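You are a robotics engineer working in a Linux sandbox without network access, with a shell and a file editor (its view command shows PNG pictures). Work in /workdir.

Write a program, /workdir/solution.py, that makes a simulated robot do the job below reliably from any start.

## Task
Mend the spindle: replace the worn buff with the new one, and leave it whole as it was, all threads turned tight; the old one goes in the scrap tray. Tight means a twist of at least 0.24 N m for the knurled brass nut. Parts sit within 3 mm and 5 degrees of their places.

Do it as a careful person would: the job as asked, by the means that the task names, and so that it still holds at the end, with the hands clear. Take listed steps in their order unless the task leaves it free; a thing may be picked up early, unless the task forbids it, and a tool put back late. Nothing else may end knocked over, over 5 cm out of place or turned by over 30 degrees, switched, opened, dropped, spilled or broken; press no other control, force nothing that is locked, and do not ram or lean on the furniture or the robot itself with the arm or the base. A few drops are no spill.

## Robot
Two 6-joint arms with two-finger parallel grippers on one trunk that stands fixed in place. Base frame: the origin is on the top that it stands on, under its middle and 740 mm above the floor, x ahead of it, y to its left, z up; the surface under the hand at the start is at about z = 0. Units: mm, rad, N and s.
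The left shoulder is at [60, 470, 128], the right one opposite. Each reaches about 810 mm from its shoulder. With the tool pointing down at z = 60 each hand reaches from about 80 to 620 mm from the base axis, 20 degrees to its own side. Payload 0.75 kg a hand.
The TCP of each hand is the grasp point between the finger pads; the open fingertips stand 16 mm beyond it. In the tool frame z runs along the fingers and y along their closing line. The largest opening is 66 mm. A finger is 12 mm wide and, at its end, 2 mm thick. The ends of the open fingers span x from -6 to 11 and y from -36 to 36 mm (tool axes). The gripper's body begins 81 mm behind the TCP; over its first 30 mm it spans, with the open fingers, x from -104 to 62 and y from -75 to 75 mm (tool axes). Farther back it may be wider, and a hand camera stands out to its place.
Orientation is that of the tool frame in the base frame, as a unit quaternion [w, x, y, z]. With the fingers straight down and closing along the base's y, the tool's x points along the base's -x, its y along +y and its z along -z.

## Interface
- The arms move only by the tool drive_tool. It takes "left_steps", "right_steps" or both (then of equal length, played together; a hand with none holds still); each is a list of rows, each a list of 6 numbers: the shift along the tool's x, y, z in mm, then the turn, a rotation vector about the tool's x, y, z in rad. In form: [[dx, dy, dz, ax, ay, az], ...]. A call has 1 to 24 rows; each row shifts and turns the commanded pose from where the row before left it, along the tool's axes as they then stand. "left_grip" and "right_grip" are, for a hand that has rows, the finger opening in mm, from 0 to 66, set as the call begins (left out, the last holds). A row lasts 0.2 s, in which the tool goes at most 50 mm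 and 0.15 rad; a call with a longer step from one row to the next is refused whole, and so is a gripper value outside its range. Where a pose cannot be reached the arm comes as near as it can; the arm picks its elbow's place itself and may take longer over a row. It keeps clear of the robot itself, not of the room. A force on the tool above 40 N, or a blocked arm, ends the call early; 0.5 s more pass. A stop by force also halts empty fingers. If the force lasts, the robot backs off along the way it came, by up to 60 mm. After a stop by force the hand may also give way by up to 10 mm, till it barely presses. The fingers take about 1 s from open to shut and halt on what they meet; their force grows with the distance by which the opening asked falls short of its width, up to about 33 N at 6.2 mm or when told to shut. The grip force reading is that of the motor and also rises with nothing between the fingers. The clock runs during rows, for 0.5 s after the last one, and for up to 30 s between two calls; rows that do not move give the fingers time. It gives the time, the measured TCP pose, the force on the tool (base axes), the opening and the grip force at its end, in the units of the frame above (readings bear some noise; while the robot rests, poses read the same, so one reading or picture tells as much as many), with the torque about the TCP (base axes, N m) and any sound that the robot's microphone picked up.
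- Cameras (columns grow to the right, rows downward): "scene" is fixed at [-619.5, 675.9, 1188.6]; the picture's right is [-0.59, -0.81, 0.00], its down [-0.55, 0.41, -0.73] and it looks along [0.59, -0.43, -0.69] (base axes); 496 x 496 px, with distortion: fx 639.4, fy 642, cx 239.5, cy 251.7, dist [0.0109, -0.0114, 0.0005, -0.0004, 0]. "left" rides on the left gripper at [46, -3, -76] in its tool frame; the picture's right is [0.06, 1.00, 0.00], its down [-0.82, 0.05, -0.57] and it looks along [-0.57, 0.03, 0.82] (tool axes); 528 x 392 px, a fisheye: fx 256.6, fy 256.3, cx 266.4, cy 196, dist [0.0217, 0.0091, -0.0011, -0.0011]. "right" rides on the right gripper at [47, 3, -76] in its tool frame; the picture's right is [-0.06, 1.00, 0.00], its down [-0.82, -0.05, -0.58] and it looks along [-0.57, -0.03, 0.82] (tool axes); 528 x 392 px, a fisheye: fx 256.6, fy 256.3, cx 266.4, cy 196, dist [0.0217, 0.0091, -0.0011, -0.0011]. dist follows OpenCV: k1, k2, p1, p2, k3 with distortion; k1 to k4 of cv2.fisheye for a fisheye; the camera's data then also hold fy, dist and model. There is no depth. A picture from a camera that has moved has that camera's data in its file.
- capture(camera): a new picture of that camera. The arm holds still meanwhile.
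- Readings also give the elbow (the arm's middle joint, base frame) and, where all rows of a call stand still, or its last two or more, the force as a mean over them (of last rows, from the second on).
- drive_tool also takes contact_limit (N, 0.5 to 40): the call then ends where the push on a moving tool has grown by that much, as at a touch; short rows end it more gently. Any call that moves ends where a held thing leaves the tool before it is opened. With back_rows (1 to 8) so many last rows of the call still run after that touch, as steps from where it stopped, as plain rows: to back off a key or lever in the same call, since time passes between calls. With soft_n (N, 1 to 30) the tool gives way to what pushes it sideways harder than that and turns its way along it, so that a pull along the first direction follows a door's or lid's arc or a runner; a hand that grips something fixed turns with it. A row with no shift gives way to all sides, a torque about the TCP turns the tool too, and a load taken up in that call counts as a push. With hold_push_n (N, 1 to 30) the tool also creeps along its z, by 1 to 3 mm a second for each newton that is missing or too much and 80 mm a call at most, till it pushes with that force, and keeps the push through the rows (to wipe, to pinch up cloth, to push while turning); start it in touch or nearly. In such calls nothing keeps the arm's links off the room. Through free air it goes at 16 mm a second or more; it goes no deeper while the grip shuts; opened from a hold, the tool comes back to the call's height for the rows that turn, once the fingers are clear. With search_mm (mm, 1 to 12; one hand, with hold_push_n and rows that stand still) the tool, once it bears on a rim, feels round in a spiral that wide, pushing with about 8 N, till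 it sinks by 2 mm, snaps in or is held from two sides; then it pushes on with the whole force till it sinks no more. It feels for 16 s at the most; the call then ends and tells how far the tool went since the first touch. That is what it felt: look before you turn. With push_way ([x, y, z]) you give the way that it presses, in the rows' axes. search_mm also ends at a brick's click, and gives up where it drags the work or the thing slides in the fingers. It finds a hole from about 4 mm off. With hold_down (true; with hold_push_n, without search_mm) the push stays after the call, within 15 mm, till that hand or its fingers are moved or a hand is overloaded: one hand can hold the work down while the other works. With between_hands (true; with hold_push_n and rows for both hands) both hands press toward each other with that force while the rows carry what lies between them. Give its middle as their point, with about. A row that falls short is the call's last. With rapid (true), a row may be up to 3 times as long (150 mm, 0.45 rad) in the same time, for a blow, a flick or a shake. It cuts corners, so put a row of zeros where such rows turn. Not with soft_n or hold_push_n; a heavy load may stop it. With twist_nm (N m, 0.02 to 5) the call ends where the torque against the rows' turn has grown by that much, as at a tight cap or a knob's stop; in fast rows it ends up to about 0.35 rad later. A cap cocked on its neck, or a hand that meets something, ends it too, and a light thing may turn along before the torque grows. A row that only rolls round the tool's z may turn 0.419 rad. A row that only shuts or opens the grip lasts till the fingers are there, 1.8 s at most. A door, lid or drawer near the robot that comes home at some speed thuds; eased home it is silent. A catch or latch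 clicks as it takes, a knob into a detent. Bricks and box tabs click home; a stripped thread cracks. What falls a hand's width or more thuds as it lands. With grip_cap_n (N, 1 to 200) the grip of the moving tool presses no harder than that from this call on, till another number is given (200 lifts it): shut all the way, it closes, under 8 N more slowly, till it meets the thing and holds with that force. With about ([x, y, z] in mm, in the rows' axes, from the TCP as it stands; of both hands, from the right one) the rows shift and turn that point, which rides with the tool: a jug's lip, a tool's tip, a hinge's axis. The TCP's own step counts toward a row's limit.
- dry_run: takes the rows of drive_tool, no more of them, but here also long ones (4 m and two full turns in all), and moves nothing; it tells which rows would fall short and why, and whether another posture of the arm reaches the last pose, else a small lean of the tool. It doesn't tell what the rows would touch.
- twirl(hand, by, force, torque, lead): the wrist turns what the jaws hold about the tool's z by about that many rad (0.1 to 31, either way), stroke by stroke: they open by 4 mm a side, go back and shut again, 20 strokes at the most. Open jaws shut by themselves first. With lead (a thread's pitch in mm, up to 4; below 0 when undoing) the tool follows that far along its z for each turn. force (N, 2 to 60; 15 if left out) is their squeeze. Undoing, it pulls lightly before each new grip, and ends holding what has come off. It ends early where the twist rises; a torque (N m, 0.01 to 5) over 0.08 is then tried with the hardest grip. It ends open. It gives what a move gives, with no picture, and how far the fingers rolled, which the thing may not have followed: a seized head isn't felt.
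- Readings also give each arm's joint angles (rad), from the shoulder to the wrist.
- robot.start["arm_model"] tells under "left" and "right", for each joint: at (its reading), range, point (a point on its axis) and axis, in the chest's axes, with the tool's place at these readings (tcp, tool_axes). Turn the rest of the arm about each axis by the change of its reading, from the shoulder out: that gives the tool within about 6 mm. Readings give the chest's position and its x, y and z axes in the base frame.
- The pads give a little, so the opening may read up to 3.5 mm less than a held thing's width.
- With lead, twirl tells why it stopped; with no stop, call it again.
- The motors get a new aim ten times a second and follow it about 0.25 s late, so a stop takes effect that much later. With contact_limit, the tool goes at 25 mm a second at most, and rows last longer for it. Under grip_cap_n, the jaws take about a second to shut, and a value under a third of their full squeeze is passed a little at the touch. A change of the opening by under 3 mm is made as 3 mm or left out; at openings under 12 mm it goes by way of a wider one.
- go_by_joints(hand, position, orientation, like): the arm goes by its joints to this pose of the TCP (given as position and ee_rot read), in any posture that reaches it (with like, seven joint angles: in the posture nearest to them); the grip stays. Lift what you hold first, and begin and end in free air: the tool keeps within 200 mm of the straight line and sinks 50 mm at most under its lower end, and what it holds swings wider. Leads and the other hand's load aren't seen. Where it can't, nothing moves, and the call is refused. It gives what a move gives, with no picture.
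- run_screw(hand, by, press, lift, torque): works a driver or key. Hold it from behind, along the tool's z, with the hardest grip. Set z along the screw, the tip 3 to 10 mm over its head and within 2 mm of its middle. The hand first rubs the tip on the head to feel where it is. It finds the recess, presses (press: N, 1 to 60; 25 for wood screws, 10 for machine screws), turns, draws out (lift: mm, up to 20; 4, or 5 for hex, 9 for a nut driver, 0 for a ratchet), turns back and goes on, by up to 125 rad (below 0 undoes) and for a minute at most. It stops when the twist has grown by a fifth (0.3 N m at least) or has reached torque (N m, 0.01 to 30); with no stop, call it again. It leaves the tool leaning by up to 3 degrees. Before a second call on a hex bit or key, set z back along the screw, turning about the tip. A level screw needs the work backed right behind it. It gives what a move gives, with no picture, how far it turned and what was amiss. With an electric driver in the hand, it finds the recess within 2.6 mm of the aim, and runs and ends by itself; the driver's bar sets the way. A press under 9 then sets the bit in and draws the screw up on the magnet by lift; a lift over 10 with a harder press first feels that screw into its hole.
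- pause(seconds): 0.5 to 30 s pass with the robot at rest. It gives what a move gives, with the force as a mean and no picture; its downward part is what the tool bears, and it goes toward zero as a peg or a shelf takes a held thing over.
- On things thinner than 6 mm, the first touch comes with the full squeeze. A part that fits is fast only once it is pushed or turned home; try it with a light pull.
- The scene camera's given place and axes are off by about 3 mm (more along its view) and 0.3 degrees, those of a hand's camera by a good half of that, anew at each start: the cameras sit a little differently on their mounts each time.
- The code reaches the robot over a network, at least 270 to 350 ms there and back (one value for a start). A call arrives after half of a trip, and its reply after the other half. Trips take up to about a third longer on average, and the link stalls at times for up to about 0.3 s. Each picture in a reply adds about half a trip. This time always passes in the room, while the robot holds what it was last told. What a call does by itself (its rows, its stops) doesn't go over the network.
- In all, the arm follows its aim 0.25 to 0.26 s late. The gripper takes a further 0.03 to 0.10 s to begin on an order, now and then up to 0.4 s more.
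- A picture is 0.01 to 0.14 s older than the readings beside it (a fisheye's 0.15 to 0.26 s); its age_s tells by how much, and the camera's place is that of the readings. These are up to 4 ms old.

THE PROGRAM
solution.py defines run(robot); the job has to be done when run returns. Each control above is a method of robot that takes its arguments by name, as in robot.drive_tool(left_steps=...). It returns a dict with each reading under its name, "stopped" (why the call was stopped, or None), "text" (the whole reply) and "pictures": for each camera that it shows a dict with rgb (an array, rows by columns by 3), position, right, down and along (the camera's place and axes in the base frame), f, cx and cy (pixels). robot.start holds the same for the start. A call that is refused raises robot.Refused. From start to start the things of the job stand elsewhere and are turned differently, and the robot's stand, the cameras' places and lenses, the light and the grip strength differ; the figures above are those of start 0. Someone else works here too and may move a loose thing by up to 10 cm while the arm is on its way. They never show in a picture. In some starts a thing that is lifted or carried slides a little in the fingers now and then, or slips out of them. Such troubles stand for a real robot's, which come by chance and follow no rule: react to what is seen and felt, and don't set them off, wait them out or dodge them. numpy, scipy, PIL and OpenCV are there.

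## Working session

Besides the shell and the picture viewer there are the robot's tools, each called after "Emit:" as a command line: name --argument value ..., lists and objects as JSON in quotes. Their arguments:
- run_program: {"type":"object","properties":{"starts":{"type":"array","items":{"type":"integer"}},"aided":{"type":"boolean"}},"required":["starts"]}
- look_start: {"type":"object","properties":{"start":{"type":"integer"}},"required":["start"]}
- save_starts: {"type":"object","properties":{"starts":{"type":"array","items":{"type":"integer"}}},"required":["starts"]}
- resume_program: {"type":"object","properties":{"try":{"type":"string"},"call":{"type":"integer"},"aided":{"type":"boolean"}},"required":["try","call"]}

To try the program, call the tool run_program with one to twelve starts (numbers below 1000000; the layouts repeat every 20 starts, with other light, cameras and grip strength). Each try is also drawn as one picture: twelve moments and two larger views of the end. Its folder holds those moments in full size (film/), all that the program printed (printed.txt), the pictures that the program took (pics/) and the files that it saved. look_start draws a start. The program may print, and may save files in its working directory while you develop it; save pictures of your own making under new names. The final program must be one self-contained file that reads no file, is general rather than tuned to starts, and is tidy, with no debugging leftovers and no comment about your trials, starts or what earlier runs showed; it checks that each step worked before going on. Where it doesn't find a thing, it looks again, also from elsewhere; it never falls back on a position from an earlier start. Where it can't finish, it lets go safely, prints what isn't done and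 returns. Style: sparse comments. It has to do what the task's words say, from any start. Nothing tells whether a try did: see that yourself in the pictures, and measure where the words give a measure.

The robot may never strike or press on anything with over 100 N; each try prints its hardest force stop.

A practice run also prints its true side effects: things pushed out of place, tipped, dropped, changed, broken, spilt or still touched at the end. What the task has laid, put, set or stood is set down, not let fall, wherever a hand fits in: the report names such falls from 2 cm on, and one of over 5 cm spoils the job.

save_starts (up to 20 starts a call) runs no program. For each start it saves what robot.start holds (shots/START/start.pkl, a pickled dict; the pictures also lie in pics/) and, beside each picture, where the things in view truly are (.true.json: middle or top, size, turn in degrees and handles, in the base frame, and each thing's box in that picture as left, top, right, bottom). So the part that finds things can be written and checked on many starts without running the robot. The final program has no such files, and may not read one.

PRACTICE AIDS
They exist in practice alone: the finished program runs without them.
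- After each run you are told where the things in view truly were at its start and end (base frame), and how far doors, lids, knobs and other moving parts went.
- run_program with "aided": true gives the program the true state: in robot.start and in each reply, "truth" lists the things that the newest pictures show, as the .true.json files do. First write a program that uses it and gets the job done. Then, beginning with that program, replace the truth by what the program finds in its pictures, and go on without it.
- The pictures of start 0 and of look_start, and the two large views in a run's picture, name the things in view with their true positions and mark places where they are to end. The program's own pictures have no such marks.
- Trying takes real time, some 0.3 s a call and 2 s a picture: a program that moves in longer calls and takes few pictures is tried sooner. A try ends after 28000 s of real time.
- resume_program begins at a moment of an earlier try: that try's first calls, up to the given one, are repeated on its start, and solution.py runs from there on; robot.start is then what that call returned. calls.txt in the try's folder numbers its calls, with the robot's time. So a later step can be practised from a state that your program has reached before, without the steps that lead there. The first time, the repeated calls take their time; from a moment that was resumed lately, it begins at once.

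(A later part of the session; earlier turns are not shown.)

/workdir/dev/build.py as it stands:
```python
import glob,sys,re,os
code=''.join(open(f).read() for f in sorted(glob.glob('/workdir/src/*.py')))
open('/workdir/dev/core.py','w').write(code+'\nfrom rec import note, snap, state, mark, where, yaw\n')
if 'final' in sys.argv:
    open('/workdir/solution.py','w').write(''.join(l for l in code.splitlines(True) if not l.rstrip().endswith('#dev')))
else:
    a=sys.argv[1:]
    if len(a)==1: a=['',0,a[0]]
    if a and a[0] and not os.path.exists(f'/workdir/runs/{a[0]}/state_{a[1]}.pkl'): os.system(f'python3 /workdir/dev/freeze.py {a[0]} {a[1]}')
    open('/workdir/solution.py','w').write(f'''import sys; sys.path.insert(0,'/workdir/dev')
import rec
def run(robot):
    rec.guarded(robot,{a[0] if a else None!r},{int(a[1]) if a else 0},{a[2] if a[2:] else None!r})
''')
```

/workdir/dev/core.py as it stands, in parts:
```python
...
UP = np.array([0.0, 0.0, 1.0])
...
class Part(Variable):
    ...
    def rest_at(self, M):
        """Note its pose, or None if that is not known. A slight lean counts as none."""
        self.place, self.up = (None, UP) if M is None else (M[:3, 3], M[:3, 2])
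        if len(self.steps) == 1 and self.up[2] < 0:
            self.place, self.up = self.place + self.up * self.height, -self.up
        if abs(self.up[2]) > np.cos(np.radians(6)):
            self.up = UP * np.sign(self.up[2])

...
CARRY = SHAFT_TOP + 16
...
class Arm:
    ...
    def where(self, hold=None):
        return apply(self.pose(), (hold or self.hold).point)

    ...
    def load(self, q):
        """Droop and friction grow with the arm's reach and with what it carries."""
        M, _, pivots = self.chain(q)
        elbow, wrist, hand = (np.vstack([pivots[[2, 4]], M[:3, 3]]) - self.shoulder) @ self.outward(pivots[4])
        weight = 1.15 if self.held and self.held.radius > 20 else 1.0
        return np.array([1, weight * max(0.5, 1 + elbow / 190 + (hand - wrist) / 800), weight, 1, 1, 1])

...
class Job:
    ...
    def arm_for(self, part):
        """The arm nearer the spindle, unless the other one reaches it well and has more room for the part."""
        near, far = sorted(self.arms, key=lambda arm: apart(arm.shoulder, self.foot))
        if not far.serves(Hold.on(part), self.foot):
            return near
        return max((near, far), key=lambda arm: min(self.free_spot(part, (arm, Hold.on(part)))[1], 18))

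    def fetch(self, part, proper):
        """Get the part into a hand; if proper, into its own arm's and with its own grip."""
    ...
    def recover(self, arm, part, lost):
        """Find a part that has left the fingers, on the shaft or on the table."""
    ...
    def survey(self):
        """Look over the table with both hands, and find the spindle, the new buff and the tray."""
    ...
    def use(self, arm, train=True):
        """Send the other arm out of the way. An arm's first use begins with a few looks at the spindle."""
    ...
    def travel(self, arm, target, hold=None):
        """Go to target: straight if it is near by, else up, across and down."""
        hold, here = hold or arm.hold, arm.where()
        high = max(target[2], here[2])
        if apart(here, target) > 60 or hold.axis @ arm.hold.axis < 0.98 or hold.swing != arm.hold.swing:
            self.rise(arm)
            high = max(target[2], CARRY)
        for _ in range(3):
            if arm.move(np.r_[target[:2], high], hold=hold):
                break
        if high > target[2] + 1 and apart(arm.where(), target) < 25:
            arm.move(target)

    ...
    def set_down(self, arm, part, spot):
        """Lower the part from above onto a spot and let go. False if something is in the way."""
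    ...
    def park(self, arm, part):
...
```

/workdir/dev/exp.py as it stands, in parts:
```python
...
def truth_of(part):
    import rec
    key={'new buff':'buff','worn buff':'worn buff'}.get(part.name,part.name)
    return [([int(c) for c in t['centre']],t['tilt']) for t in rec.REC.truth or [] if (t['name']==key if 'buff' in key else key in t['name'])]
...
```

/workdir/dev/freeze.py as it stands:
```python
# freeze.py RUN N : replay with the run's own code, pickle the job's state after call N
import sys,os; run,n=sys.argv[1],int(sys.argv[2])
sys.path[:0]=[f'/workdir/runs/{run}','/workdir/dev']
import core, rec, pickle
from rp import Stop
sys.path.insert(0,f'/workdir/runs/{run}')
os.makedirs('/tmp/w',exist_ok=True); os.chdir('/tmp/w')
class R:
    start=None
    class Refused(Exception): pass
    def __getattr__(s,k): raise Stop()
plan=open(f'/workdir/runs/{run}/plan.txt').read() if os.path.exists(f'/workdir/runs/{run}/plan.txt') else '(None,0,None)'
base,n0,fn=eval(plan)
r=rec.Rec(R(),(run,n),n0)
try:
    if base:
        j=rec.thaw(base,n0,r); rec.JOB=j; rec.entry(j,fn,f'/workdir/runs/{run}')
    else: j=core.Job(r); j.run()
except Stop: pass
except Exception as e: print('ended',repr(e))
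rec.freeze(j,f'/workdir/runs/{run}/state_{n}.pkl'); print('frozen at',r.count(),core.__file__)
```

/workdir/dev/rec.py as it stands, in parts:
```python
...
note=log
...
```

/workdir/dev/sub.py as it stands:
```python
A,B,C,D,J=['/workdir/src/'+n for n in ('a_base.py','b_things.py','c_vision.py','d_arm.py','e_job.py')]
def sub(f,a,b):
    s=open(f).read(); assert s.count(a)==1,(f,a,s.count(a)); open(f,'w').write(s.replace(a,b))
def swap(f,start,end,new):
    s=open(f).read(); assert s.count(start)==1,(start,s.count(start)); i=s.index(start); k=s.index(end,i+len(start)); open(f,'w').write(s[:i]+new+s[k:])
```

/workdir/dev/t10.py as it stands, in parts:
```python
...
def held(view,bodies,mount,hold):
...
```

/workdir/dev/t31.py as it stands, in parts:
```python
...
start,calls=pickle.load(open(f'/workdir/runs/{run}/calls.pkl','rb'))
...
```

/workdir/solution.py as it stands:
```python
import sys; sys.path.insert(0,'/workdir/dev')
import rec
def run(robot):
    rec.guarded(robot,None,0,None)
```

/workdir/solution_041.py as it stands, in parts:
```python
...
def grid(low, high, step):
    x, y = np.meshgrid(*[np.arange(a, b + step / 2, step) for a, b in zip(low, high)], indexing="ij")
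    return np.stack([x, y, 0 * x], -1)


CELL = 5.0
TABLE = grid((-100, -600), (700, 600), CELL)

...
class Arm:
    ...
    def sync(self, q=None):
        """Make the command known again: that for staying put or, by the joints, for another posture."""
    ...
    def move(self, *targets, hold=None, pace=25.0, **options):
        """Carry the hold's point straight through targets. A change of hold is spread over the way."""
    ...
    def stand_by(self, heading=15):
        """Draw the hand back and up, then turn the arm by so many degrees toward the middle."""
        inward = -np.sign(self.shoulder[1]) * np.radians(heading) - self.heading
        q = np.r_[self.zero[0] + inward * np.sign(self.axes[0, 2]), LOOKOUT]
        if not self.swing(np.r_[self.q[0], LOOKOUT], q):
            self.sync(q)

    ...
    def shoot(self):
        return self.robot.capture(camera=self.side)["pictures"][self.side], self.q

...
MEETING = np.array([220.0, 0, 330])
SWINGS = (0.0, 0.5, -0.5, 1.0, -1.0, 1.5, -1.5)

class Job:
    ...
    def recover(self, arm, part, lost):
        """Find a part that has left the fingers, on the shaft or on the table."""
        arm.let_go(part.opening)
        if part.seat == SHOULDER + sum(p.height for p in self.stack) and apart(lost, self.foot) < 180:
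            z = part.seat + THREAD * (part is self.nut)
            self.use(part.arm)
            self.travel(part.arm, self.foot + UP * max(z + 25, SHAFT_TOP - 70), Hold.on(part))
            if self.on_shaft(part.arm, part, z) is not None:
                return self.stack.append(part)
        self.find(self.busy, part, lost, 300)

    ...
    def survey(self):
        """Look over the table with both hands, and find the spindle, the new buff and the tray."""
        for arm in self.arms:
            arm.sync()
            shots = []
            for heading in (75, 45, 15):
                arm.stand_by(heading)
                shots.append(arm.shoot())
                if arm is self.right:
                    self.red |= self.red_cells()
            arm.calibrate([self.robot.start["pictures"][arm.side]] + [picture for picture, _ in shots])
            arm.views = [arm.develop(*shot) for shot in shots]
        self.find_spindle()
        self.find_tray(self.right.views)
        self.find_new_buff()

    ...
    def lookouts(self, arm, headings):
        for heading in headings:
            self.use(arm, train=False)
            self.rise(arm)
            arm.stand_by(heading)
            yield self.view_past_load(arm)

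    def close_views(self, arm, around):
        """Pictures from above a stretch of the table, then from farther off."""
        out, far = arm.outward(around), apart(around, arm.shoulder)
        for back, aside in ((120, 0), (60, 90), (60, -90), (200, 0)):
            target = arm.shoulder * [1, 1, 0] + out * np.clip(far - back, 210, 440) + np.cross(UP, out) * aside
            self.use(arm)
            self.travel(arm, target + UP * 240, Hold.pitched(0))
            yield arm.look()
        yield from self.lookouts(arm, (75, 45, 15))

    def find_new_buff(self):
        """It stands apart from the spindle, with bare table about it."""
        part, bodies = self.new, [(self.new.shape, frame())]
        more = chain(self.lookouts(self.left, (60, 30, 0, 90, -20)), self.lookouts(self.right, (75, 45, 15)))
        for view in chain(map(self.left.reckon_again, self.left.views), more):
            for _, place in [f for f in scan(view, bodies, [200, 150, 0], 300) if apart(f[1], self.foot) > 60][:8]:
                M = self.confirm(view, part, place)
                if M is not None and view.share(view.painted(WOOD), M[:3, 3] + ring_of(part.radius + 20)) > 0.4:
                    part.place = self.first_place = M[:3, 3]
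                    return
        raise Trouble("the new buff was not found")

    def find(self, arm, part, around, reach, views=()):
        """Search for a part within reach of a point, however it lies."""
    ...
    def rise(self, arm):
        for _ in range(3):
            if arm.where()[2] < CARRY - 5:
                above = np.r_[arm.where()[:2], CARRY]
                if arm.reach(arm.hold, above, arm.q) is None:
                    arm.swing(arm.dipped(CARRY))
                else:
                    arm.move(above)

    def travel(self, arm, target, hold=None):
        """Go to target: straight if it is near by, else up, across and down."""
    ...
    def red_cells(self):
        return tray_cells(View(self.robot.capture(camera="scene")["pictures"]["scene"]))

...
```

```bash
cd /workdir; python3 dev/t31.py 043_start322 206 207 232 left | sed -E 's/ +/ /g; s/\. / /g; s/\.\]/]/g; s/\[ /[/g; s/ lead.*//'; python3 - <<'EOF'
import pickle
s,c=pickle.load(open('/workdir/runs/043_start322/calls.pkl','rb'))
for i in range(207,222):
    n,k,r=c[i-1]
    if n!='capture': print(i,n,[l[:150] for l in r['text'].split('\n') if not l.startswith(('left_','right_','chest','clock'))], r.get('left_joint angles'))
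EOF
```

```text
lag [[6.5 15.1 17 1.9 8.6 12.7]
 [-7.6 2.4 -3.1 -6.5 2 -0.9]]
210 15 q [1.27 -0.71 2.32 -0.01 0.78 0.09] moved [995 -368 744 -9 -1119 94] q-cmd [8 9 -1 -12 14 22]
211 10 q [1.24 -0.47 2.72 -0.05 0.14 0.11] moved [-28 237 398 -44 -638 18] q-cmd [4 7 2 -56 12 61]
212 1 q [1.24 -0.47 2.72 -0.04 0.14 0.11] moved [-0 -0 -0 10 -1 -3] q-cmd [4 7 2 -46 11 58]
214 7 q [1.21 -0.37 2.77 -0.05 -0.01 0.1 ] moved [-27 100 55 -7 -155 -8] q-cmd [-3 -1 9 -54 15 59]
216 7 q [1.2 -0.29 2.8 -0.01 -0.12 0.04] moved [-11 86 23 47 -108 -55] q-cmd [-7 -1 6 -7 20 12]
217 5 q [1.21 -0.28 2.8 0.02 -0.13 0.02] moved [8 4 4 27 -2 -24] q-cmd [0 0 9 20 18 -12]
218 5 q [1.21 -0.28 2.79 -0.05 -0.13 0.09] moved [-4 7 -7 -73 -7 67] q-cmd [-4 5 2 -53 12 55]
219 1 q [1.21 -0.28 2.79 0.03 -0.13 0.02] moved [2 -2 1 78 -1 -69] q-cmd [-1 2 4 25 11 -14]
220 8 q [1.21 -0.4 2.75 -0.04 0.03 0.09] moved [3 -122 -42 -68 166 75] q-cmd [-2 1 3 -42 16 50]
222 11 q [1.22 -0.7 2.32 0.02 0.78 0.06] moved [13 -301 -438 63 745 -35] q-cmd [-15 12 -2 20 13 -19]
223 11 q [1.37 -0.15 1.9 0.01 0.65 0.08] moved [143 557 -413 -11 -126 20] q-cmd [-9 21 3 9 18 1]
225 10 q [1.23 -0.17 1.93 0.01 0.62 0.07] moved [-140 -22 26 -7 -27 -6] q-cmd [-11 5 8 2 8 -1]
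226 5 q [1.23 -0.17 1.96 0.02 0.59 0.06] moved [2 -2 33 17 -39 -12] q-cmd [-8 8 10 19 10 -13]
227 5 q [1.23 -0.17 1.96 0.03 0.58 0.06] moved [-1 1 -1 4 -7 -2] q-cmd [-4 8 6 4 11 5]
228 5 q [1.23 -0.17 1.96 0.02 0.58 0.06] moved [1 0 -1 -2 2 2] q-cmd [-3 8 6 -1 12 9]
229 5 q [1.23 -0.17 1.96 0.03 0.58 0.06] moved [-1 0 -0 5 -3 -4] q-cmd [-5 8 6 6 8 2]
230 5 q [1.23 -0.17 1.96 0.04 0.58 0.04] moved [-0 -1 2 8 3 -10] q-cmd [-4 7 8 10 10 -3]
231 5 q [1.23 -0.17 1.96 0.04 0.58 0.04] moved [-0 1 -1 1 3 -9] q-cmd [-4 8 5 8 16 -2]
232 7 q [1.23 -0.16 1.96 0.05 0.58 0.02] moved [-3 13 -3 14 -8 -15] q-cmd [-6 5 4 12 2 -8]
207 drive_tool ["right joints allow a turn about the tool's z of: [2.793, -3.142]"] [0.269, -0.34, 0.0, 1.58, 0.0, 1.899, 0.002]
208 drive_tool ["right joints allow a turn about the tool's z of: [2.967, -2.967]"] [0.269, -0.34, 0.0, 1.58, 0.0, 1.899, 0.002]
209 dry_run ['every row is in reach'] None
210 drive_tool ["left joints allow a turn about the tool's z of: [3.142, -2.967]"] [1.267, -0.712, 0.0, 2.323, -0.009, 0.777, 0.093]
211 drive_tool ["left joints allow a turn about the tool's z of: [3.316, -2.967]"] [1.239, -0.475, 0.0, 2.721, -0.054, 0.141, 0.112]
212 drive_tool ["left joints allow a turn about the tool's z of: [3.316, -2.967]"] [1.241, -0.475, 0.0, 2.719, -0.045, 0.14, 0.106]
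214 drive_tool ["left joints allow a turn about the tool's z of: [3.84, -4.189]"] [1.211, -0.374, 0.0, 2.775, -0.052, -0.016, 0.099]
216 drive_tool ["left joints allow a turn about the tool's z of: [3.142, -3.142]"] [1.201, -0.288, 0.0, 2.798, -0.005, -0.124, 0.044]
217 drive_tool ["left joints allow a turn about the tool's z of: [3.142, -3.142]"] [1.21, -0.284, 0.0, 2.801, 0.021, -0.126, 0.019]
218 drive_tool ["left joints allow a turn about the tool's z of: [3.142, -3.142]"] [1.206, -0.279, 0.0, 2.794, -0.051, -0.133, 0.087]
219 drive_tool ["left joints allow a turn about the tool's z of: [3.142, -3.142]"] [1.208, -0.279, 0.0, 2.796, 0.028, -0.134, 0.019]
220 drive_tool ["left joints allow a turn about the tool's z of: [4.014, -4.014]"] [1.21, -0.403, 0.0, 2.756, -0.04, 0.031, 0.093]
```

```bash
cd /workdir
cat > dev/e3.py <<'EOF'
import sys; sys.path.insert(0,'dev')
from sub import *
sub(C,"TABLE = grid((-100, -600), (700, 600), CELL)","TABLE = grid((-250, -600), (700, 600), CELL)")
sub(J,'''            for heading in (75, 45, 15):
                arm.stand_by(heading)
                shots.append(arm.shoot())
                if arm is self.right:
                    self.red |= self.red_cells()
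''','''            for heading in HEADINGS:
                arm.stand_by(heading)
                shots.append(arm.shoot())
                if arm is self.right:
                    self.red |= self.red_cells()
            arm.stand_by()
''')
sub(J,"        yield from self.lookouts(arm, (75, 45, 15))\n","        yield from self.lookouts(arm, HEADINGS)\n")
sub(J,"self.lookouts(self.right, (75, 45, 15)))","self.lookouts(self.right, HEADINGS))")
sub(J,"SWINGS = (0.0,","HEADINGS = (75, 45, 15, 125)\nSWINGS = (0.0,")
sub(J,"self.find(self.busy, part, lost, 300)","self.find(self.busy, part, lost, 400)")
sub(J,'''        for _ in range(3):
            if arm.move(np.r_[target[:2], high], hold=hold):
                break
''','''        for _ in range(3):
            if arm.move(np.r_[target[:2], high], hold=hold):
                # A row that falls a little short shifts the command without a word.
                arm.sync()
                break
''')
EOF
python3 dev/e3.py; python3 dev/build.py; cat dev/t29.py | head -20; python3 dev/t29.py 036 | tail -12
```

```text
import sys,re,glob,collections,numpy as np
R=collections.defaultdict(list); N=collections.defaultdict(list)
for f in sorted(g for p in sys.argv[1:] for g in glob.glob(f'runs/{p}*/trace.txt')):
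    part=None; last=None
    for l in open(f):
        m=re.search(r'== (.*) (mount|park|scrap) (\w+)',l)
        if m: part=m[1] if m[2]=='mount' else None; N[part].append(0)
        m=re.search(r'(hover|dip) \[(.*?)\] tilt \[(.*?)\]',l)
        if m and part:
            v=[float(x) for x in m[2].split()]
            if m[1]=='hover': R[part].append(v+[0,0,0]); N[part][-1]+=1
            else: R[part][-1][3:]=v
for p,r in R.items():
    r=np.array(r); ok=r[:,5]<-1.5
    print(p,'tries',np.bincount(N[p]),'ok hover',r[ok,:2].mean(0).round(2),r[ok,:2].std(0).round(2),'ok dip',r[ok,3:5].mean(0).round(2),r[ok,3:5].std(0).round(2),'bad hover',r[~ok,:2].mean(0).round(2),'bad dip',r[~ok,3:6].mean(0).round(2))
new buff tries [0 9 2 0 0 1] ok hover [-1.2   0.04] [0.47 0.41] ok dip [-0.83 -0.04] [0.68 0.58] bad hover [-0.46 -0.33] bad dip [ 0.36 -0.54  0.64]
brush tries [ 0 11  1] ok hover [-1.45  0.14] [0.58 0.36] ok dip [-0.14 -0.  ] [0.63 0.31] bad hover [-0.8   0.28] bad dip [0.74 1.16 0.49]
spacer tries [0 9 3] ok hover [-1.2  -0.06] [0.53 0.26] ok dip [-0.74 -0.15] [0.56 0.32] bad hover [-0.98  0.12] bad dip [0.07 0.11 0.74]
burnisher tries [ 0 12] ok hover [-1.03 -0.01] [0.47 0.25] ok dip [-0.6   0.07] [0.69 0.41] bad hover [nan nan] bad dip [nan nan nan]
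flange tries [ 0 12] ok hover [-1.09  0.16] [0.28 0.18] ok dip [-0.56 -0.  ] [0.53 0.28] bad hover [nan nan] bad dip [nan nan nan]
nut tries [ 1 10  2] ok hover [-1.17  0.03] [0.34 0.32] ok dip [-0.24  0.03] [0.28 0.21] bad hover [-1.36  0.02] bad dip [-1.74  0.23  0.49]/workdir/dev/t29.py:15: RuntimeWarning: Mean of empty slice.
  print(p,'tries',np.bincount(N[p]),'ok hover',r[ok,:2].mean(0).round(2),r[ok,:2].std(0).round(2),'ok dip',r[ok,3:5].mean(0).round(2),r[ok,3:5].std(0).round(2),'bad hover',r[~ok,:2].mean(0).round(2),'bad dip',r[~ok,3:6].mean(0).round(2))
numpy/_core/_methods.py:136: RuntimeWarning: invalid value encountered in divide
  ret = um.true_divide(
```

Emit:
run_program --starts '[322,315,319,317,308,303]' --aided true

```text
start 322: the program ran to its end; ended at 997 s after 496 calls; force stops 0; side effects: none; picture: runs/044_start322/film.png
truly, at the start (base frame, mm): buff middle [248.0, 324.0, 16.0], turned -81.0 degrees; round horsehair brush middle [210.0, 50.0, 88.0], turned -90.0 degrees; felt burnisher middle [210.0, 50.0, 134.0], turned -90.0 degrees; clamping flange middle [210.0, 50.0, 155.0], turned -90.0 degrees; knurled brass nut middle [210.0, 50.0, 170.0], turned -90.0 degrees; worn buff middle [210.0, 50.0, 56.0], turned -90.0 degrees; scrap tray top [220.0, -280.0, 4.0], turned -90.0 degrees; leaflet middle [503.0, 218.0, 133.0], turned -105.0 degrees; scrap tray middle [220.0, -280.0, 18.0], turned -90.0 degrees
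truly, at the end (base frame, mm): buff middle [210.0, 50.0, 56.0], turned -113.0 degrees; round horsehair brush middle [210.0, 50.0, 88.0], turned -92.0 degrees; felt burnisher middle [210.0, 50.0, 134.0], turned -92.0 degrees; clamping flange middle [210.0, 50.0, 155.0], turned -93.0 degrees; knurled brass nut middle [210.0, 50.0, 170.0], turned 159.0 degrees; worn buff middle [213.0, -273.0, 20.0], turned -110.0 degrees; scrap tray top [220.0, -280.0, 4.0], turned -90.0 degrees; scrap tray middle [220.0, -280.0, 18.0], turned -90.0 degrees; leaflet middle [503.0, 218.0, 133.0], turned -105.0 degrees

start 315: the program ran to its end; ended at 1102 s after 551 calls; force stops 0; side effects: none; picture: runs/044_start315/film.png
truly, at the start (base frame, mm): buff middle [212.0, 266.0, 16.0], turned -111.0 degrees; round horsehair brush middle [160.0, 100.0, 88.0], turned -90.0 degrees; felt burnisher middle [160.0, 100.0, 134.0], turned -90.0 degrees; clamping flange middle [160.0, 100.0, 155.0], turned -90.0 degrees; knurled brass nut middle [160.0, 100.0, 170.0], turned -90.0 degrees; worn buff middle [160.0, 100.0, 56.0], turned -90.0 degrees; scrap tray top [170.0, -230.0, 4.0], turned -90.0 degrees; leaflet middle [430.0, 409.0, 133.0], turned -100.0 degrees; scrap tray middle [170.0, -230.0, 18.0], turned -90.0 degrees
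truly, at the end (base frame, mm): buff middle [160.0, 100.0, 56.0], turned -139.0 degrees; round horsehair brush middle [160.0, 100.0, 88.0], turned -94.0 degrees; spindle spacer middle [160.0, 100.0, 112.0], turned -94.0 degrees; felt burnisher middle [160.0, 100.0, 134.0], turned -94.0 degrees; clamping flange middle [160.0, 100.0, 155.0], turned -95.0 degrees; knurled brass nut middle [160.0, 100.0, 170.0], turned 179.0 degrees; worn buff middle [164.0, -229.0, 20.0], turned -101.0 degrees; scrap tray top [170.0, -230.0, 4.0], turned -90.0 degrees; leaflet middle [430.0, 409.0, 133.0], turned -100.0 degrees; scrap tray middle [170.0, -230.0, 18.0], turned -90.0 degrees
the new buff slipped away

start 319: the program ran to its end; ended at 961 s after 497 calls; force stops 0; side effects: none; picture: runs/044_start319/film.png
truly, at the start (base frame, mm): buff middle [40.0, 242.0, 16.0], turned -115.0 degrees; round horsehair brush middle [310.0, 150.0, 88.0], turned -90.0 degrees; felt burnisher middle [310.0, 150.0, 134.0], turned -90.0 degrees; clamping flange middle [310.0, 150.0, 155.0], turned -90.0 degrees; knurled brass nut middle [310.0, 150.0, 170.0], turned -90.0 degrees; worn buff middle [310.0, 150.0, 56.0], turned -90.0 degrees; scrap tray top [320.0, -180.0, 4.0], turned -90.0 degrees; leaflet middle [499.0, 556.0, 133.0], turned -81.0 degrees; scrap tray middle [320.0, -180.0, 18.0], turned -90.0 degrees
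truly, at the end (base frame, mm): buff middle [310.0, 150.0, 56.0], turned -75.0 degrees; round horsehair brush middle [310.0, 150.0, 88.0], turned -88.0 degrees; felt burnisher middle [310.0, 150.0, 134.0], turned -77.0 degrees; clamping flange middle [310.0, 150.0, 155.0], turned -91.0 degrees; knurled brass nut middle [310.0, 150.0, 170.0], turned 144.0 degrees; worn buff middle [330.0, -175.0, 20.0], turned -111.0 degrees; scrap tray top [321.0, -179.0, 4.0], turned -90.0 degrees; leaflet middle [499.0, 556.0, 133.0], turned -81.0 degrees; scrap tray middle [321.0, -179.0, 18.0], turned -90.0 degrees
the burnisher slipped away

start 317: the program ran to its end; ended at 991 s after 496 calls; force stops 0; side effects: none; picture: runs/044_start317/film.png
truly, at the start (base frame, mm): buff middle [175.0, 252.0, 16.0], turned 124.0 degrees; round horsehair brush middle [310.0, -50.0, 88.0], turned -90.0 degrees; felt burnisher middle [310.0, -50.0, 134.0], turned -90.0 degrees; clamping flange middle [310.0, -50.0, 155.0], turned -90.0 degrees; knurled brass nut middle [310.0, -50.0, 170.0], turned -90.0 degrees; worn buff middle [310.0, -50.0, 56.0], turned -90.0 degrees; scrap tray top [320.0, -380.0, 4.0], turned -90.0 degrees; leaflet middle [512.0, 142.0, 133.0], turned -93.0 degrees; scrap tray middle [320.0, -380.0, 18.0], turned -90.0 degrees
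truly, at the end (base frame, mm): buff middle [310.0, -50.0, 56.0], turned 125.0 degrees; round horsehair brush middle [310.0, -50.0, 88.0], turned -99.0 degrees; spindle spacer middle [310.0, -50.0, 112.0], turned -96.0 degrees; felt burnisher middle [310.0, -50.0, 134.0], turned -98.0 degrees; clamping flange middle [310.0, -50.0, 155.0], turned -99.0 degrees; knurled brass nut middle [310.0, -50.0, 170.0], turned 151.0 degrees; worn buff middle [323.0, -377.0, 20.0], turned -131.0 degrees; scrap tray top [320.0, -380.0, 4.0], turned -90.0 degrees; scrap tray middle [320.0, -380.0, 18.0], turned -90.0 degrees; leaflet middle [512.0, 142.0, 133.0], turned -93.0 degrees

start 308: the program ran to its end; ended at 997 s after 481 calls; force stops 0; side effects: none; picture: runs/044_start308/film.png
truly, at the start (base frame, mm): buff middle [202.0, 342.0, 16.0], turned -151.0 degrees; round horsehair brush middle [160.0, 150.0, 88.0], turned -90.0 degrees; felt burnisher middle [160.0, 150.0, 134.0], turned -90.0 degrees; clamping flange middle [160.0, 150.0, 155.0], turned -90.0 degrees; knurled brass nut middle [160.0, 150.0, 170.0], turned -90.0 degrees; worn buff middle [160.0, 150.0, 56.0], turned -90.0 degrees; scrap tray top [170.0, -180.0, 4.0], turned -90.0 degrees; leaflet middle [439.0, 477.0, 133.0], turned -79.0 degrees; scrap tray middle [170.0, -180.0, 18.0], turned -90.0 degrees
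truly, at the end (base frame, mm): buff middle [160.0, 150.0, 56.0], turned 177.0 degrees; round horsehair brush middle [160.0, 150.0, 88.0], turned -96.0 degrees; spindle spacer middle [160.0, 150.0, 112.0], turned -95.0 degrees; felt burnisher middle [160.0, 150.0, 134.0], turned -97.0 degrees; clamping flange middle [160.0, 150.0, 155.0], turned -97.0 degrees; knurled brass nut middle [160.0, 150.0, 170.0], turned 154.0 degrees; worn buff middle [176.0, -177.0, 20.0], turned -102.0 degrees; scrap tray top [170.0, -180.0, 4.0], turned -90.0 degrees; leaflet middle [439.0, 477.0, 133.0], turned -79.0 degrees; scrap tray middle [170.0, -180.0, 18.0], turned -90.0 degrees

start 303: the program ran to its end; ended at 1012 s after 501 calls; force stops 0; side effects: none; picture: runs/044_start303/film.png
truly, at the start (base frame, mm): buff middle [171.0, 326.0, 16.0], turned -114.0 degrees; round horsehair brush middle [260.0, 100.0, 88.0], turned -90.0 degrees; felt burnisher middle [260.0, 100.0, 134.0], turned -90.0 degrees; clamping flange middle [260.0, 100.0, 155.0], turned -90.0 degrees; knurled brass nut middle [260.0, 100.0, 170.0], turned -90.0 degrees; worn buff middle [260.0, 100.0, 56.0], turned -90.0 degrees; scrap tray top [270.0, -230.0, 4.0], turned -90.0 degrees; leaflet middle [452.0, 461.0, 133.0], turned -105.0 degrees; scrap tray middle [270.0, -230.0, 18.0], turned -90.0 degrees
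truly, at the end (base frame, mm): buff middle [260.0, 100.0, 56.0], turned -125.0 degrees; round horsehair brush middle [260.0, 100.0, 88.0], turned -84.0 degrees; felt burnisher middle [260.0, 100.0, 134.0], turned -85.0 degrees; clamping flange middle [260.0, 100.0, 155.0], turned -84.0 degrees; knurled brass nut middle [260.0, 100.0, 170.0], turned 170.0 degrees; worn buff middle [285.0, -232.0, 20.0], turned -113.0 degrees; scrap tray top [270.0, -230.0, 4.0], turned -90.0 degrees; leaflet middle [452.0, 461.0, 133.0], turned -105.0 degrees; scrap tray middle [270.0, -230.0, 18.0], turned -90.0 degrees
```

```bash
cd /workdir; python3 dev/t29.py 044 2>/dev/null | cut -c1-110; grep -h "REFUSED\|out of reach" runs/044*/trace.txt | cut -c1-170 | head; cat >> dev/exp.py <<'EOF'
def behind(j):
    j.survey(); p=j.nut; p.arm=j.arm_for(p); j.fetch(p,False); a=j.busy; s=np.sign(a.shoulder[1])
    for spot in ((-142,349),(-110,200),(-170,450)):
        spot=np.array([spot[0],s*spot[1],0.])
        j.travel(a,np.array([80,s*230,CARRY])); j.travel(a,spot+UP*CARRY); j.set_down(a,p,spot); p.rest_at(None)
        j.travel(a,np.array([80,s*230,CARRY])); note('PLACED',spot,truth_of(p))
        try:
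            j.recover(a,p,a.where()); j.fetch(p,True); a=j.busy; note('GOT',a.side,a.held.name)
        except Trouble as e:
            note('FAILED',e,rec.where(e)[-4:]); print('Stopped',e); return
    j.park(a,p); j.use(None)
EOF
python3 dev/build.py behind
```

```text
new buff tries [1 5 1] ok hover [-1.59  0.04] [0.22 0.18] ok dip [-0.75 -0.35] [0.95 0.31] bad hover [-0.92 -0
brush tries [0 6] ok hover [-1.43 -0.04] [0.66 0.11] ok dip [-0.59 -0.17] [0.28 0.24] bad hover [nan nan] bad 
spacer tries [0 4 1 0 0 1] ok hover [-1.67 -0.04] [0.49 0.3 ] ok dip [-0.72  0.02] [0.27 0.46] bad hover [-1.1
burnisher tries [0 5 1] ok hover [-1.26 -0.16] [0.39 0.5 ] ok dip [-0.15  0.25] [1.03 0.29] bad hover [ 0.05 -
flange tries [0 6] ok hover [-1.28 -0.08] [0.35 0.29] ok dip [-0.64 -0.06] [0.27 0.41] bad hover [nan nan] bad
nut tries [0 5 1] ok hover [-1.06  0.22] [0.23 0.2 ] ok dip [-0.24  0.02] [0.18 0.11] bad hover [-2.58 -0.15] 
```

Emit:
run_program --starts '[315,317]' --aided true

```text
start 315: the program ran to its end; ended at 512 s after 252 calls; force stops 0; side effects: none; picture: runs/045_start315/film.png
truly, at the start (base frame, mm): buff middle [212.0, 266.0, 16.0], turned -111.0 degrees; round horsehair brush middle [160.0, 100.0, 88.0], turned -90.0 degrees; felt burnisher middle [160.0, 100.0, 134.0], turned -90.0 degrees; clamping flange middle [160.0, 100.0, 155.0], turned -90.0 degrees; knurled brass nut middle [160.0, 100.0, 170.0], turned -90.0 degrees; worn buff middle [160.0, 100.0, 56.0], turned -90.0 degrees; scrap tray top [170.0, -230.0, 4.0], turned -90.0 degrees; leaflet middle [430.0, 409.0, 133.0], turned -100.0 degrees; scrap tray middle [170.0, -230.0, 18.0], turned -90.0 degrees
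truly, at the end (base frame, mm): buff middle [212.0, 266.0, 16.0], turned -111.0 degrees; round horsehair brush middle [160.0, 100.0, 88.0], turned -90.0 degrees; felt burnisher middle [160.0, 100.0, 134.0], turned -90.0 degrees; clamping flange middle [160.0, 100.0, 155.0], turned -90.0 degrees; knurled brass nut middle [20.0, 175.0, 8.0], turned 157.0 degrees; worn buff middle [160.0, 100.0, 56.0], turned -90.0 degrees; scrap tray top [170.0, -230.0, 4.0], turned -90.0 degrees; leaflet middle [430.0, 409.0, 133.0], turned -100.0 degrees; scrap tray middle [170.0, -230.0, 18.0], turned -90.0 degrees

start 317: the program ran to its end; ended at 302 s after 147 calls; force stops 0; side effects: wp nut on the floor; picture: runs/045_start317/film.png
truly, at the start (base frame, mm): buff middle [175.0, 252.0, 16.0], turned 124.0 degrees; round horsehair brush middle [310.0, -50.0, 88.0], turned -90.0 degrees; felt burnisher middle [310.0, -50.0, 134.0], turned -90.0 degrees; clamping flange middle [310.0, -50.0, 155.0], turned -90.0 degrees; knurled brass nut middle [310.0, -50.0, 170.0], turned -90.0 degrees; worn buff middle [310.0, -50.0, 56.0], turned -90.0 degrees; scrap tray top [320.0, -380.0, 4.0], turned -90.0 degrees; leaflet middle [512.0, 142.0, 133.0], turned -93.0 degrees; scrap tray middle [320.0, -380.0, 18.0], turned -90.0 degrees
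truly, at the end (base frame, mm): buff middle [175.0, 252.0, 16.0], turned 124.0 degrees; round horsehair brush middle [310.0, -50.0, 88.0], turned -90.0 degrees; felt burnisher middle [310.0, -50.0, 134.0], turned -90.0 degrees; clamping flange middle [310.0, -50.0, 155.0], turned -90.0 degrees; worn buff middle [310.0, -50.0, 56.0], turned -90.0 degrees; scrap tray top [320.0, -380.0, 4.0], turned -90.0 degrees; scrap tray middle [320.0, -380.0, 18.0], turned -90.0 degrees
Stopped the nut was not found
```

```bash
cd /workdir; for r in 045_start315 045_start317; do grep -a "PLACED\|GOT\|found\|lowered\|FAILED\|thud\|# " runs/$r/trace.txt | sed -E 's/ +/ /g' | cut -c1-130 | tail -22; echo; done; for d in runs/044*; do grep -a -A60 "== spacer mount" $d/trace.txt | grep -ac hover; done | tr '\n' ' '
```

```text
[111 246s] found nut [-141.9 348.53 0.03] lean 0 off by [-221.38 119.17 0.03]
[112 246s] # dry_run None ["left hand would fall short: row 11 (row 11: the arm would meet the robot's body; short by 16.0 mm and 
[129 285s] GOT left nut
[137 306s] lowered [ 0.37 -0.28 -0.08] tilt [0.2 0.1] gap 32.9 F [ 1. 1. -2.] M [0. 0.01 0.05] q6 0.94
[143 319s] PLACED [-110. 200. 0.] [([-130, 185, 22], 0)]
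[157 343s] found nut [-110.83 199.48 -0.67] lean 0 off by [-189.03 -30.41 -0.67]
[171 365s] GOT left nut
[177 382s] # drive_tool None ["left hand out of reach, approached as far as the arm can: row 15 (row 15: the arm would meet the ro
[180 385s] # drive_tool None ["left hand out of reach, approached as far as the arm can: row 1 (row 1: the arm would meet the robo
[181 386s] lowered [-1.62 0.01 27.55] tilt [0. 0.1] gap 35.3 F [-0. 0. -2.] M [-0.03 -0.04 0. ] q6 0.36
[182 387s] # drive_tool None ["left hand out of reach, approached as far as the arm can: row 1 (row 1: the arm would meet the robo
[183 388s] lowered [-0.32 -0.25 26.81] tilt [-0.3 0.1] gap 35.3 F [ 0. 1. -1.] M [-0.04 -0.05 0. ] q6 0.36
[184 390s] # drive_tool None ["left hand out of reach, approached as far as the arm can: row 1 (row 1: the arm would meet the robo
[185 390s] lowered [ 0.74 -0.6 25.87] tilt [-0.6 0.2] gap 35.3 F [-0. -0. -1.] M [-0.04 0.05 -0.02] q6 0.36
[186 392s] # drive_tool None ["left hand out of reach, approached as far as the arm can: row 1 (row 1: the arm would meet the robo
[187 393s] lowered [ 1.43 -0.6 24.62] tilt [-0.8 0.2] gap 35.3 F [ 0. 0. -2.] M [ 0. -0.06 0.02] q6 0.36
[190 401s] PLACED [-170. 450. 0.] [([-191, 434, 36], 0)]
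[192 404s] # drive_tool None ['heard: thud']
[204 424s] found nut [ 80.27 229.02 -0.72] lean 0 off by [-0.31 -0.62 -0.72]
[222 456s] lowered [ 0.18 -0.61 -0.21] tilt [ 0.2 -0.1] gap 34.4 F [ 1. 0. -3.] M [ 0.03 -0.07 -0.02] q6 0.01
[240 485s] GOT left nut
[246 498s] lowered [ 0.34 0.12 -0.31] tilt [-0. 0.] gap 32.5 F [ 1. 0. -2.] M [-0.03 0.07 0.03] q6 -0.00

[85 188s] lowered [ 1.4 -0.13 -0.32] tilt [0. 0.] gap 32.5 F [ 2. -0. -3.] M [-0.01 0.02 -0.03] q6 -0.00
[87 191s] # drive_tool None ['heard: thud, thud, thud, thud']
[91 201s] PLACED [-142. -349. 0.] [([-138, -353, 25], 1)]
[129 271s] # drive_tool None ["left hand out of reach, approached as far as the arm can: row 7 (row 7: the arm would meet the robo
[131 274s] # drive_tool None ["left hand out of reach, approached as far as the arm can: row 1 (row 1: the arm would meet the robo
[133 276s] # drive_tool None ["left hand out of reach, approached as far as the arm can: row 1 (row 1: the arm would meet the robo
[147 301s] FAILED the nut was not found [('recover', 1133), ('find', 1219)]

3 3 5 3 3 3 
```

```bash
cd /workdir; d=$(ls -d runs/044* | sed -n 3p); echo $d; grep -a -A75 "== spacer mount" $d/trace.txt | grep -av "poise\|confirm\|way\|sight" | sed -E 's/ +/ /g; s/ gap [0-9.]+//; s/ M \[.*//' | cut -c1-110 | head -30
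```

```text
runs/044_start315
[342 692s] == spacer mount left
[354 714s] at [-1.88 0.79 -0.79] tilt [ 0.4 -0.1] F [-1. 1. -0.]
[355 716s] grip spacer 24.8 32.9
[357 718s] held spacer 0.99/69 [-2.43 -0.04 0.03] [ 0.2 -0.39 -0.07]
[361 726s] held spacer 1.00/69 [ 0.07 -0.05 -0.11] [ 0.2 0.23 -0.07]
[361 726s] tip 0.93 [ 0.01 -0.26 0. ] [ -0.04 -1.02 174.94]
[363 731s] hover [-1.19 0.54 4.56] tilt [-0.9 -0.1] F [1. 1. 0.]
[364 733s] dip [0.5 0.56 1.86] tilt [-0.5 -0.1] F [-2. 0. 2.]
[368 738s] held spacer 0.93/69 [-0.09 -0.01 0.12] [-0.02 -0.32 0. ]
[368 738s] tip 0.93 [ 0.19 -0.25 0. ] [ 0.63 -0.57 175.53]
[375 752s] hover [-0.96 0.19 7.39] tilt [-1.1 0. ] F [1. 0. 0.]
[376 755s] dip [0. 0.22 0.93] tilt [-0. -0.1] F [-3. 1. 1.]
[377 757s] dip [0.03 0.27 0.87] tilt [ 0.3 -0.1] F [-3. -0. 4.]
[381 762s] held spacer 0.98/69 [ 0.07 0.03 -0.1 ] [0. 0.14 0. ]
[381 762s] tip 1.00 [ 0. -0.28 0. ] [ 0.09 -1.07 174.86]
[383 767s] hover [-1.34 -0.06 5.41] tilt [-1. 0.2] F [1. 0. 1.]
[384 770s] dip [-0.3 -1.15 1.87] tilt [-0.3 0.2] F [-3. -0. 0.]
[388 775s] held spacer 0.96/69 [-0.04 -0.04 0.15] [-0.03 0.26 0.01]
[388 775s] tip 0.87 [ 0.16 -0.18 0. ] [ 0.66 -0.64 175.44]
[392 783s] hover [-1.27 -0.39 6.59] tilt [-0.8 0.4] F [1. 0. 0.]
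[393 786s] dip [-0.25 0.24 0.86] tilt [-0. 0.1] F [-1. 0. 1.]
[394 788s] dip [-0.64 -0.02 -0.2 ] tilt [0.3 0.2] F [-2. -1. 1.]
[398 793s] held spacer 0.98/69 [-0.06 0.07 -0.04] [-0.16 -0.64 0.05]
[398 793s] tip 0.90 [ 0.08 -0.28 0. ] [ -0.02 -0.78 175.36]
[402 802s] hover [-2.63 -0.43 5.38] tilt [-0.8 0.2] F [ 0. -0. 0.]
[403 804s] dip [-1.06 -0.23 -2.56] tilt [0.2 0.1] F [ 2. 0. -0.]
[409 821s] lowered [-0.78 0.34 1.28] tilt [ 0.2 -0. ] F [-2. 0. 2.]
[413 825s] on shaft spacer 0.90/93 [ 0.26 0.41 104.61] hand [ 1.7 -0.31 16.21] exp 104.0
[413 825s] == burnisher mount left
[423 843s] at [-0.92 0.08 -0.79] tilt [0.2 0.1] F [-1. 0. -0.]
```

```bash
cd /workdir; python3 - <<'EOF'
import sys; sys.path.insert(0,'dev')
from sub import *
sub(J,"                # A row that falls a little short shifts the command without a word.\n","")
sub(J,'"""Go to target: straight if it is near by, else up, across and down."""','"""Go to target: straight if it is near by, else up, across and down. Pins the command down on the way."""')
EOF
python3 dev/build.py final; python3 dev/lint.py | cut -c1-160; grep -n "open(\|pickle\|truth\|note(\|snap(\|state(\|mark(\|#dev" solution.py; rm -rf src_046; cp -r src src_046; cp solution.py solution_046.py; md5sum solution.py
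```

```text
unused local hides eye
unused local edges eye
unused local hides eye
attrs never read set()
1817 lines; longest [(120, 1393), (120, 778), (120, 675), (119, 1688), (119, 1663), (119, 1312), (119, 766), (119, 606), (118, 1509), (118, 1365), (118, 1026), 
['# ---------------------------------------------------------------- geometry', '# ---------------------------------------------------------------- shapes', '# 
4c56ad4599936c581e8b5d3b7ba48aaf  solution.py
```

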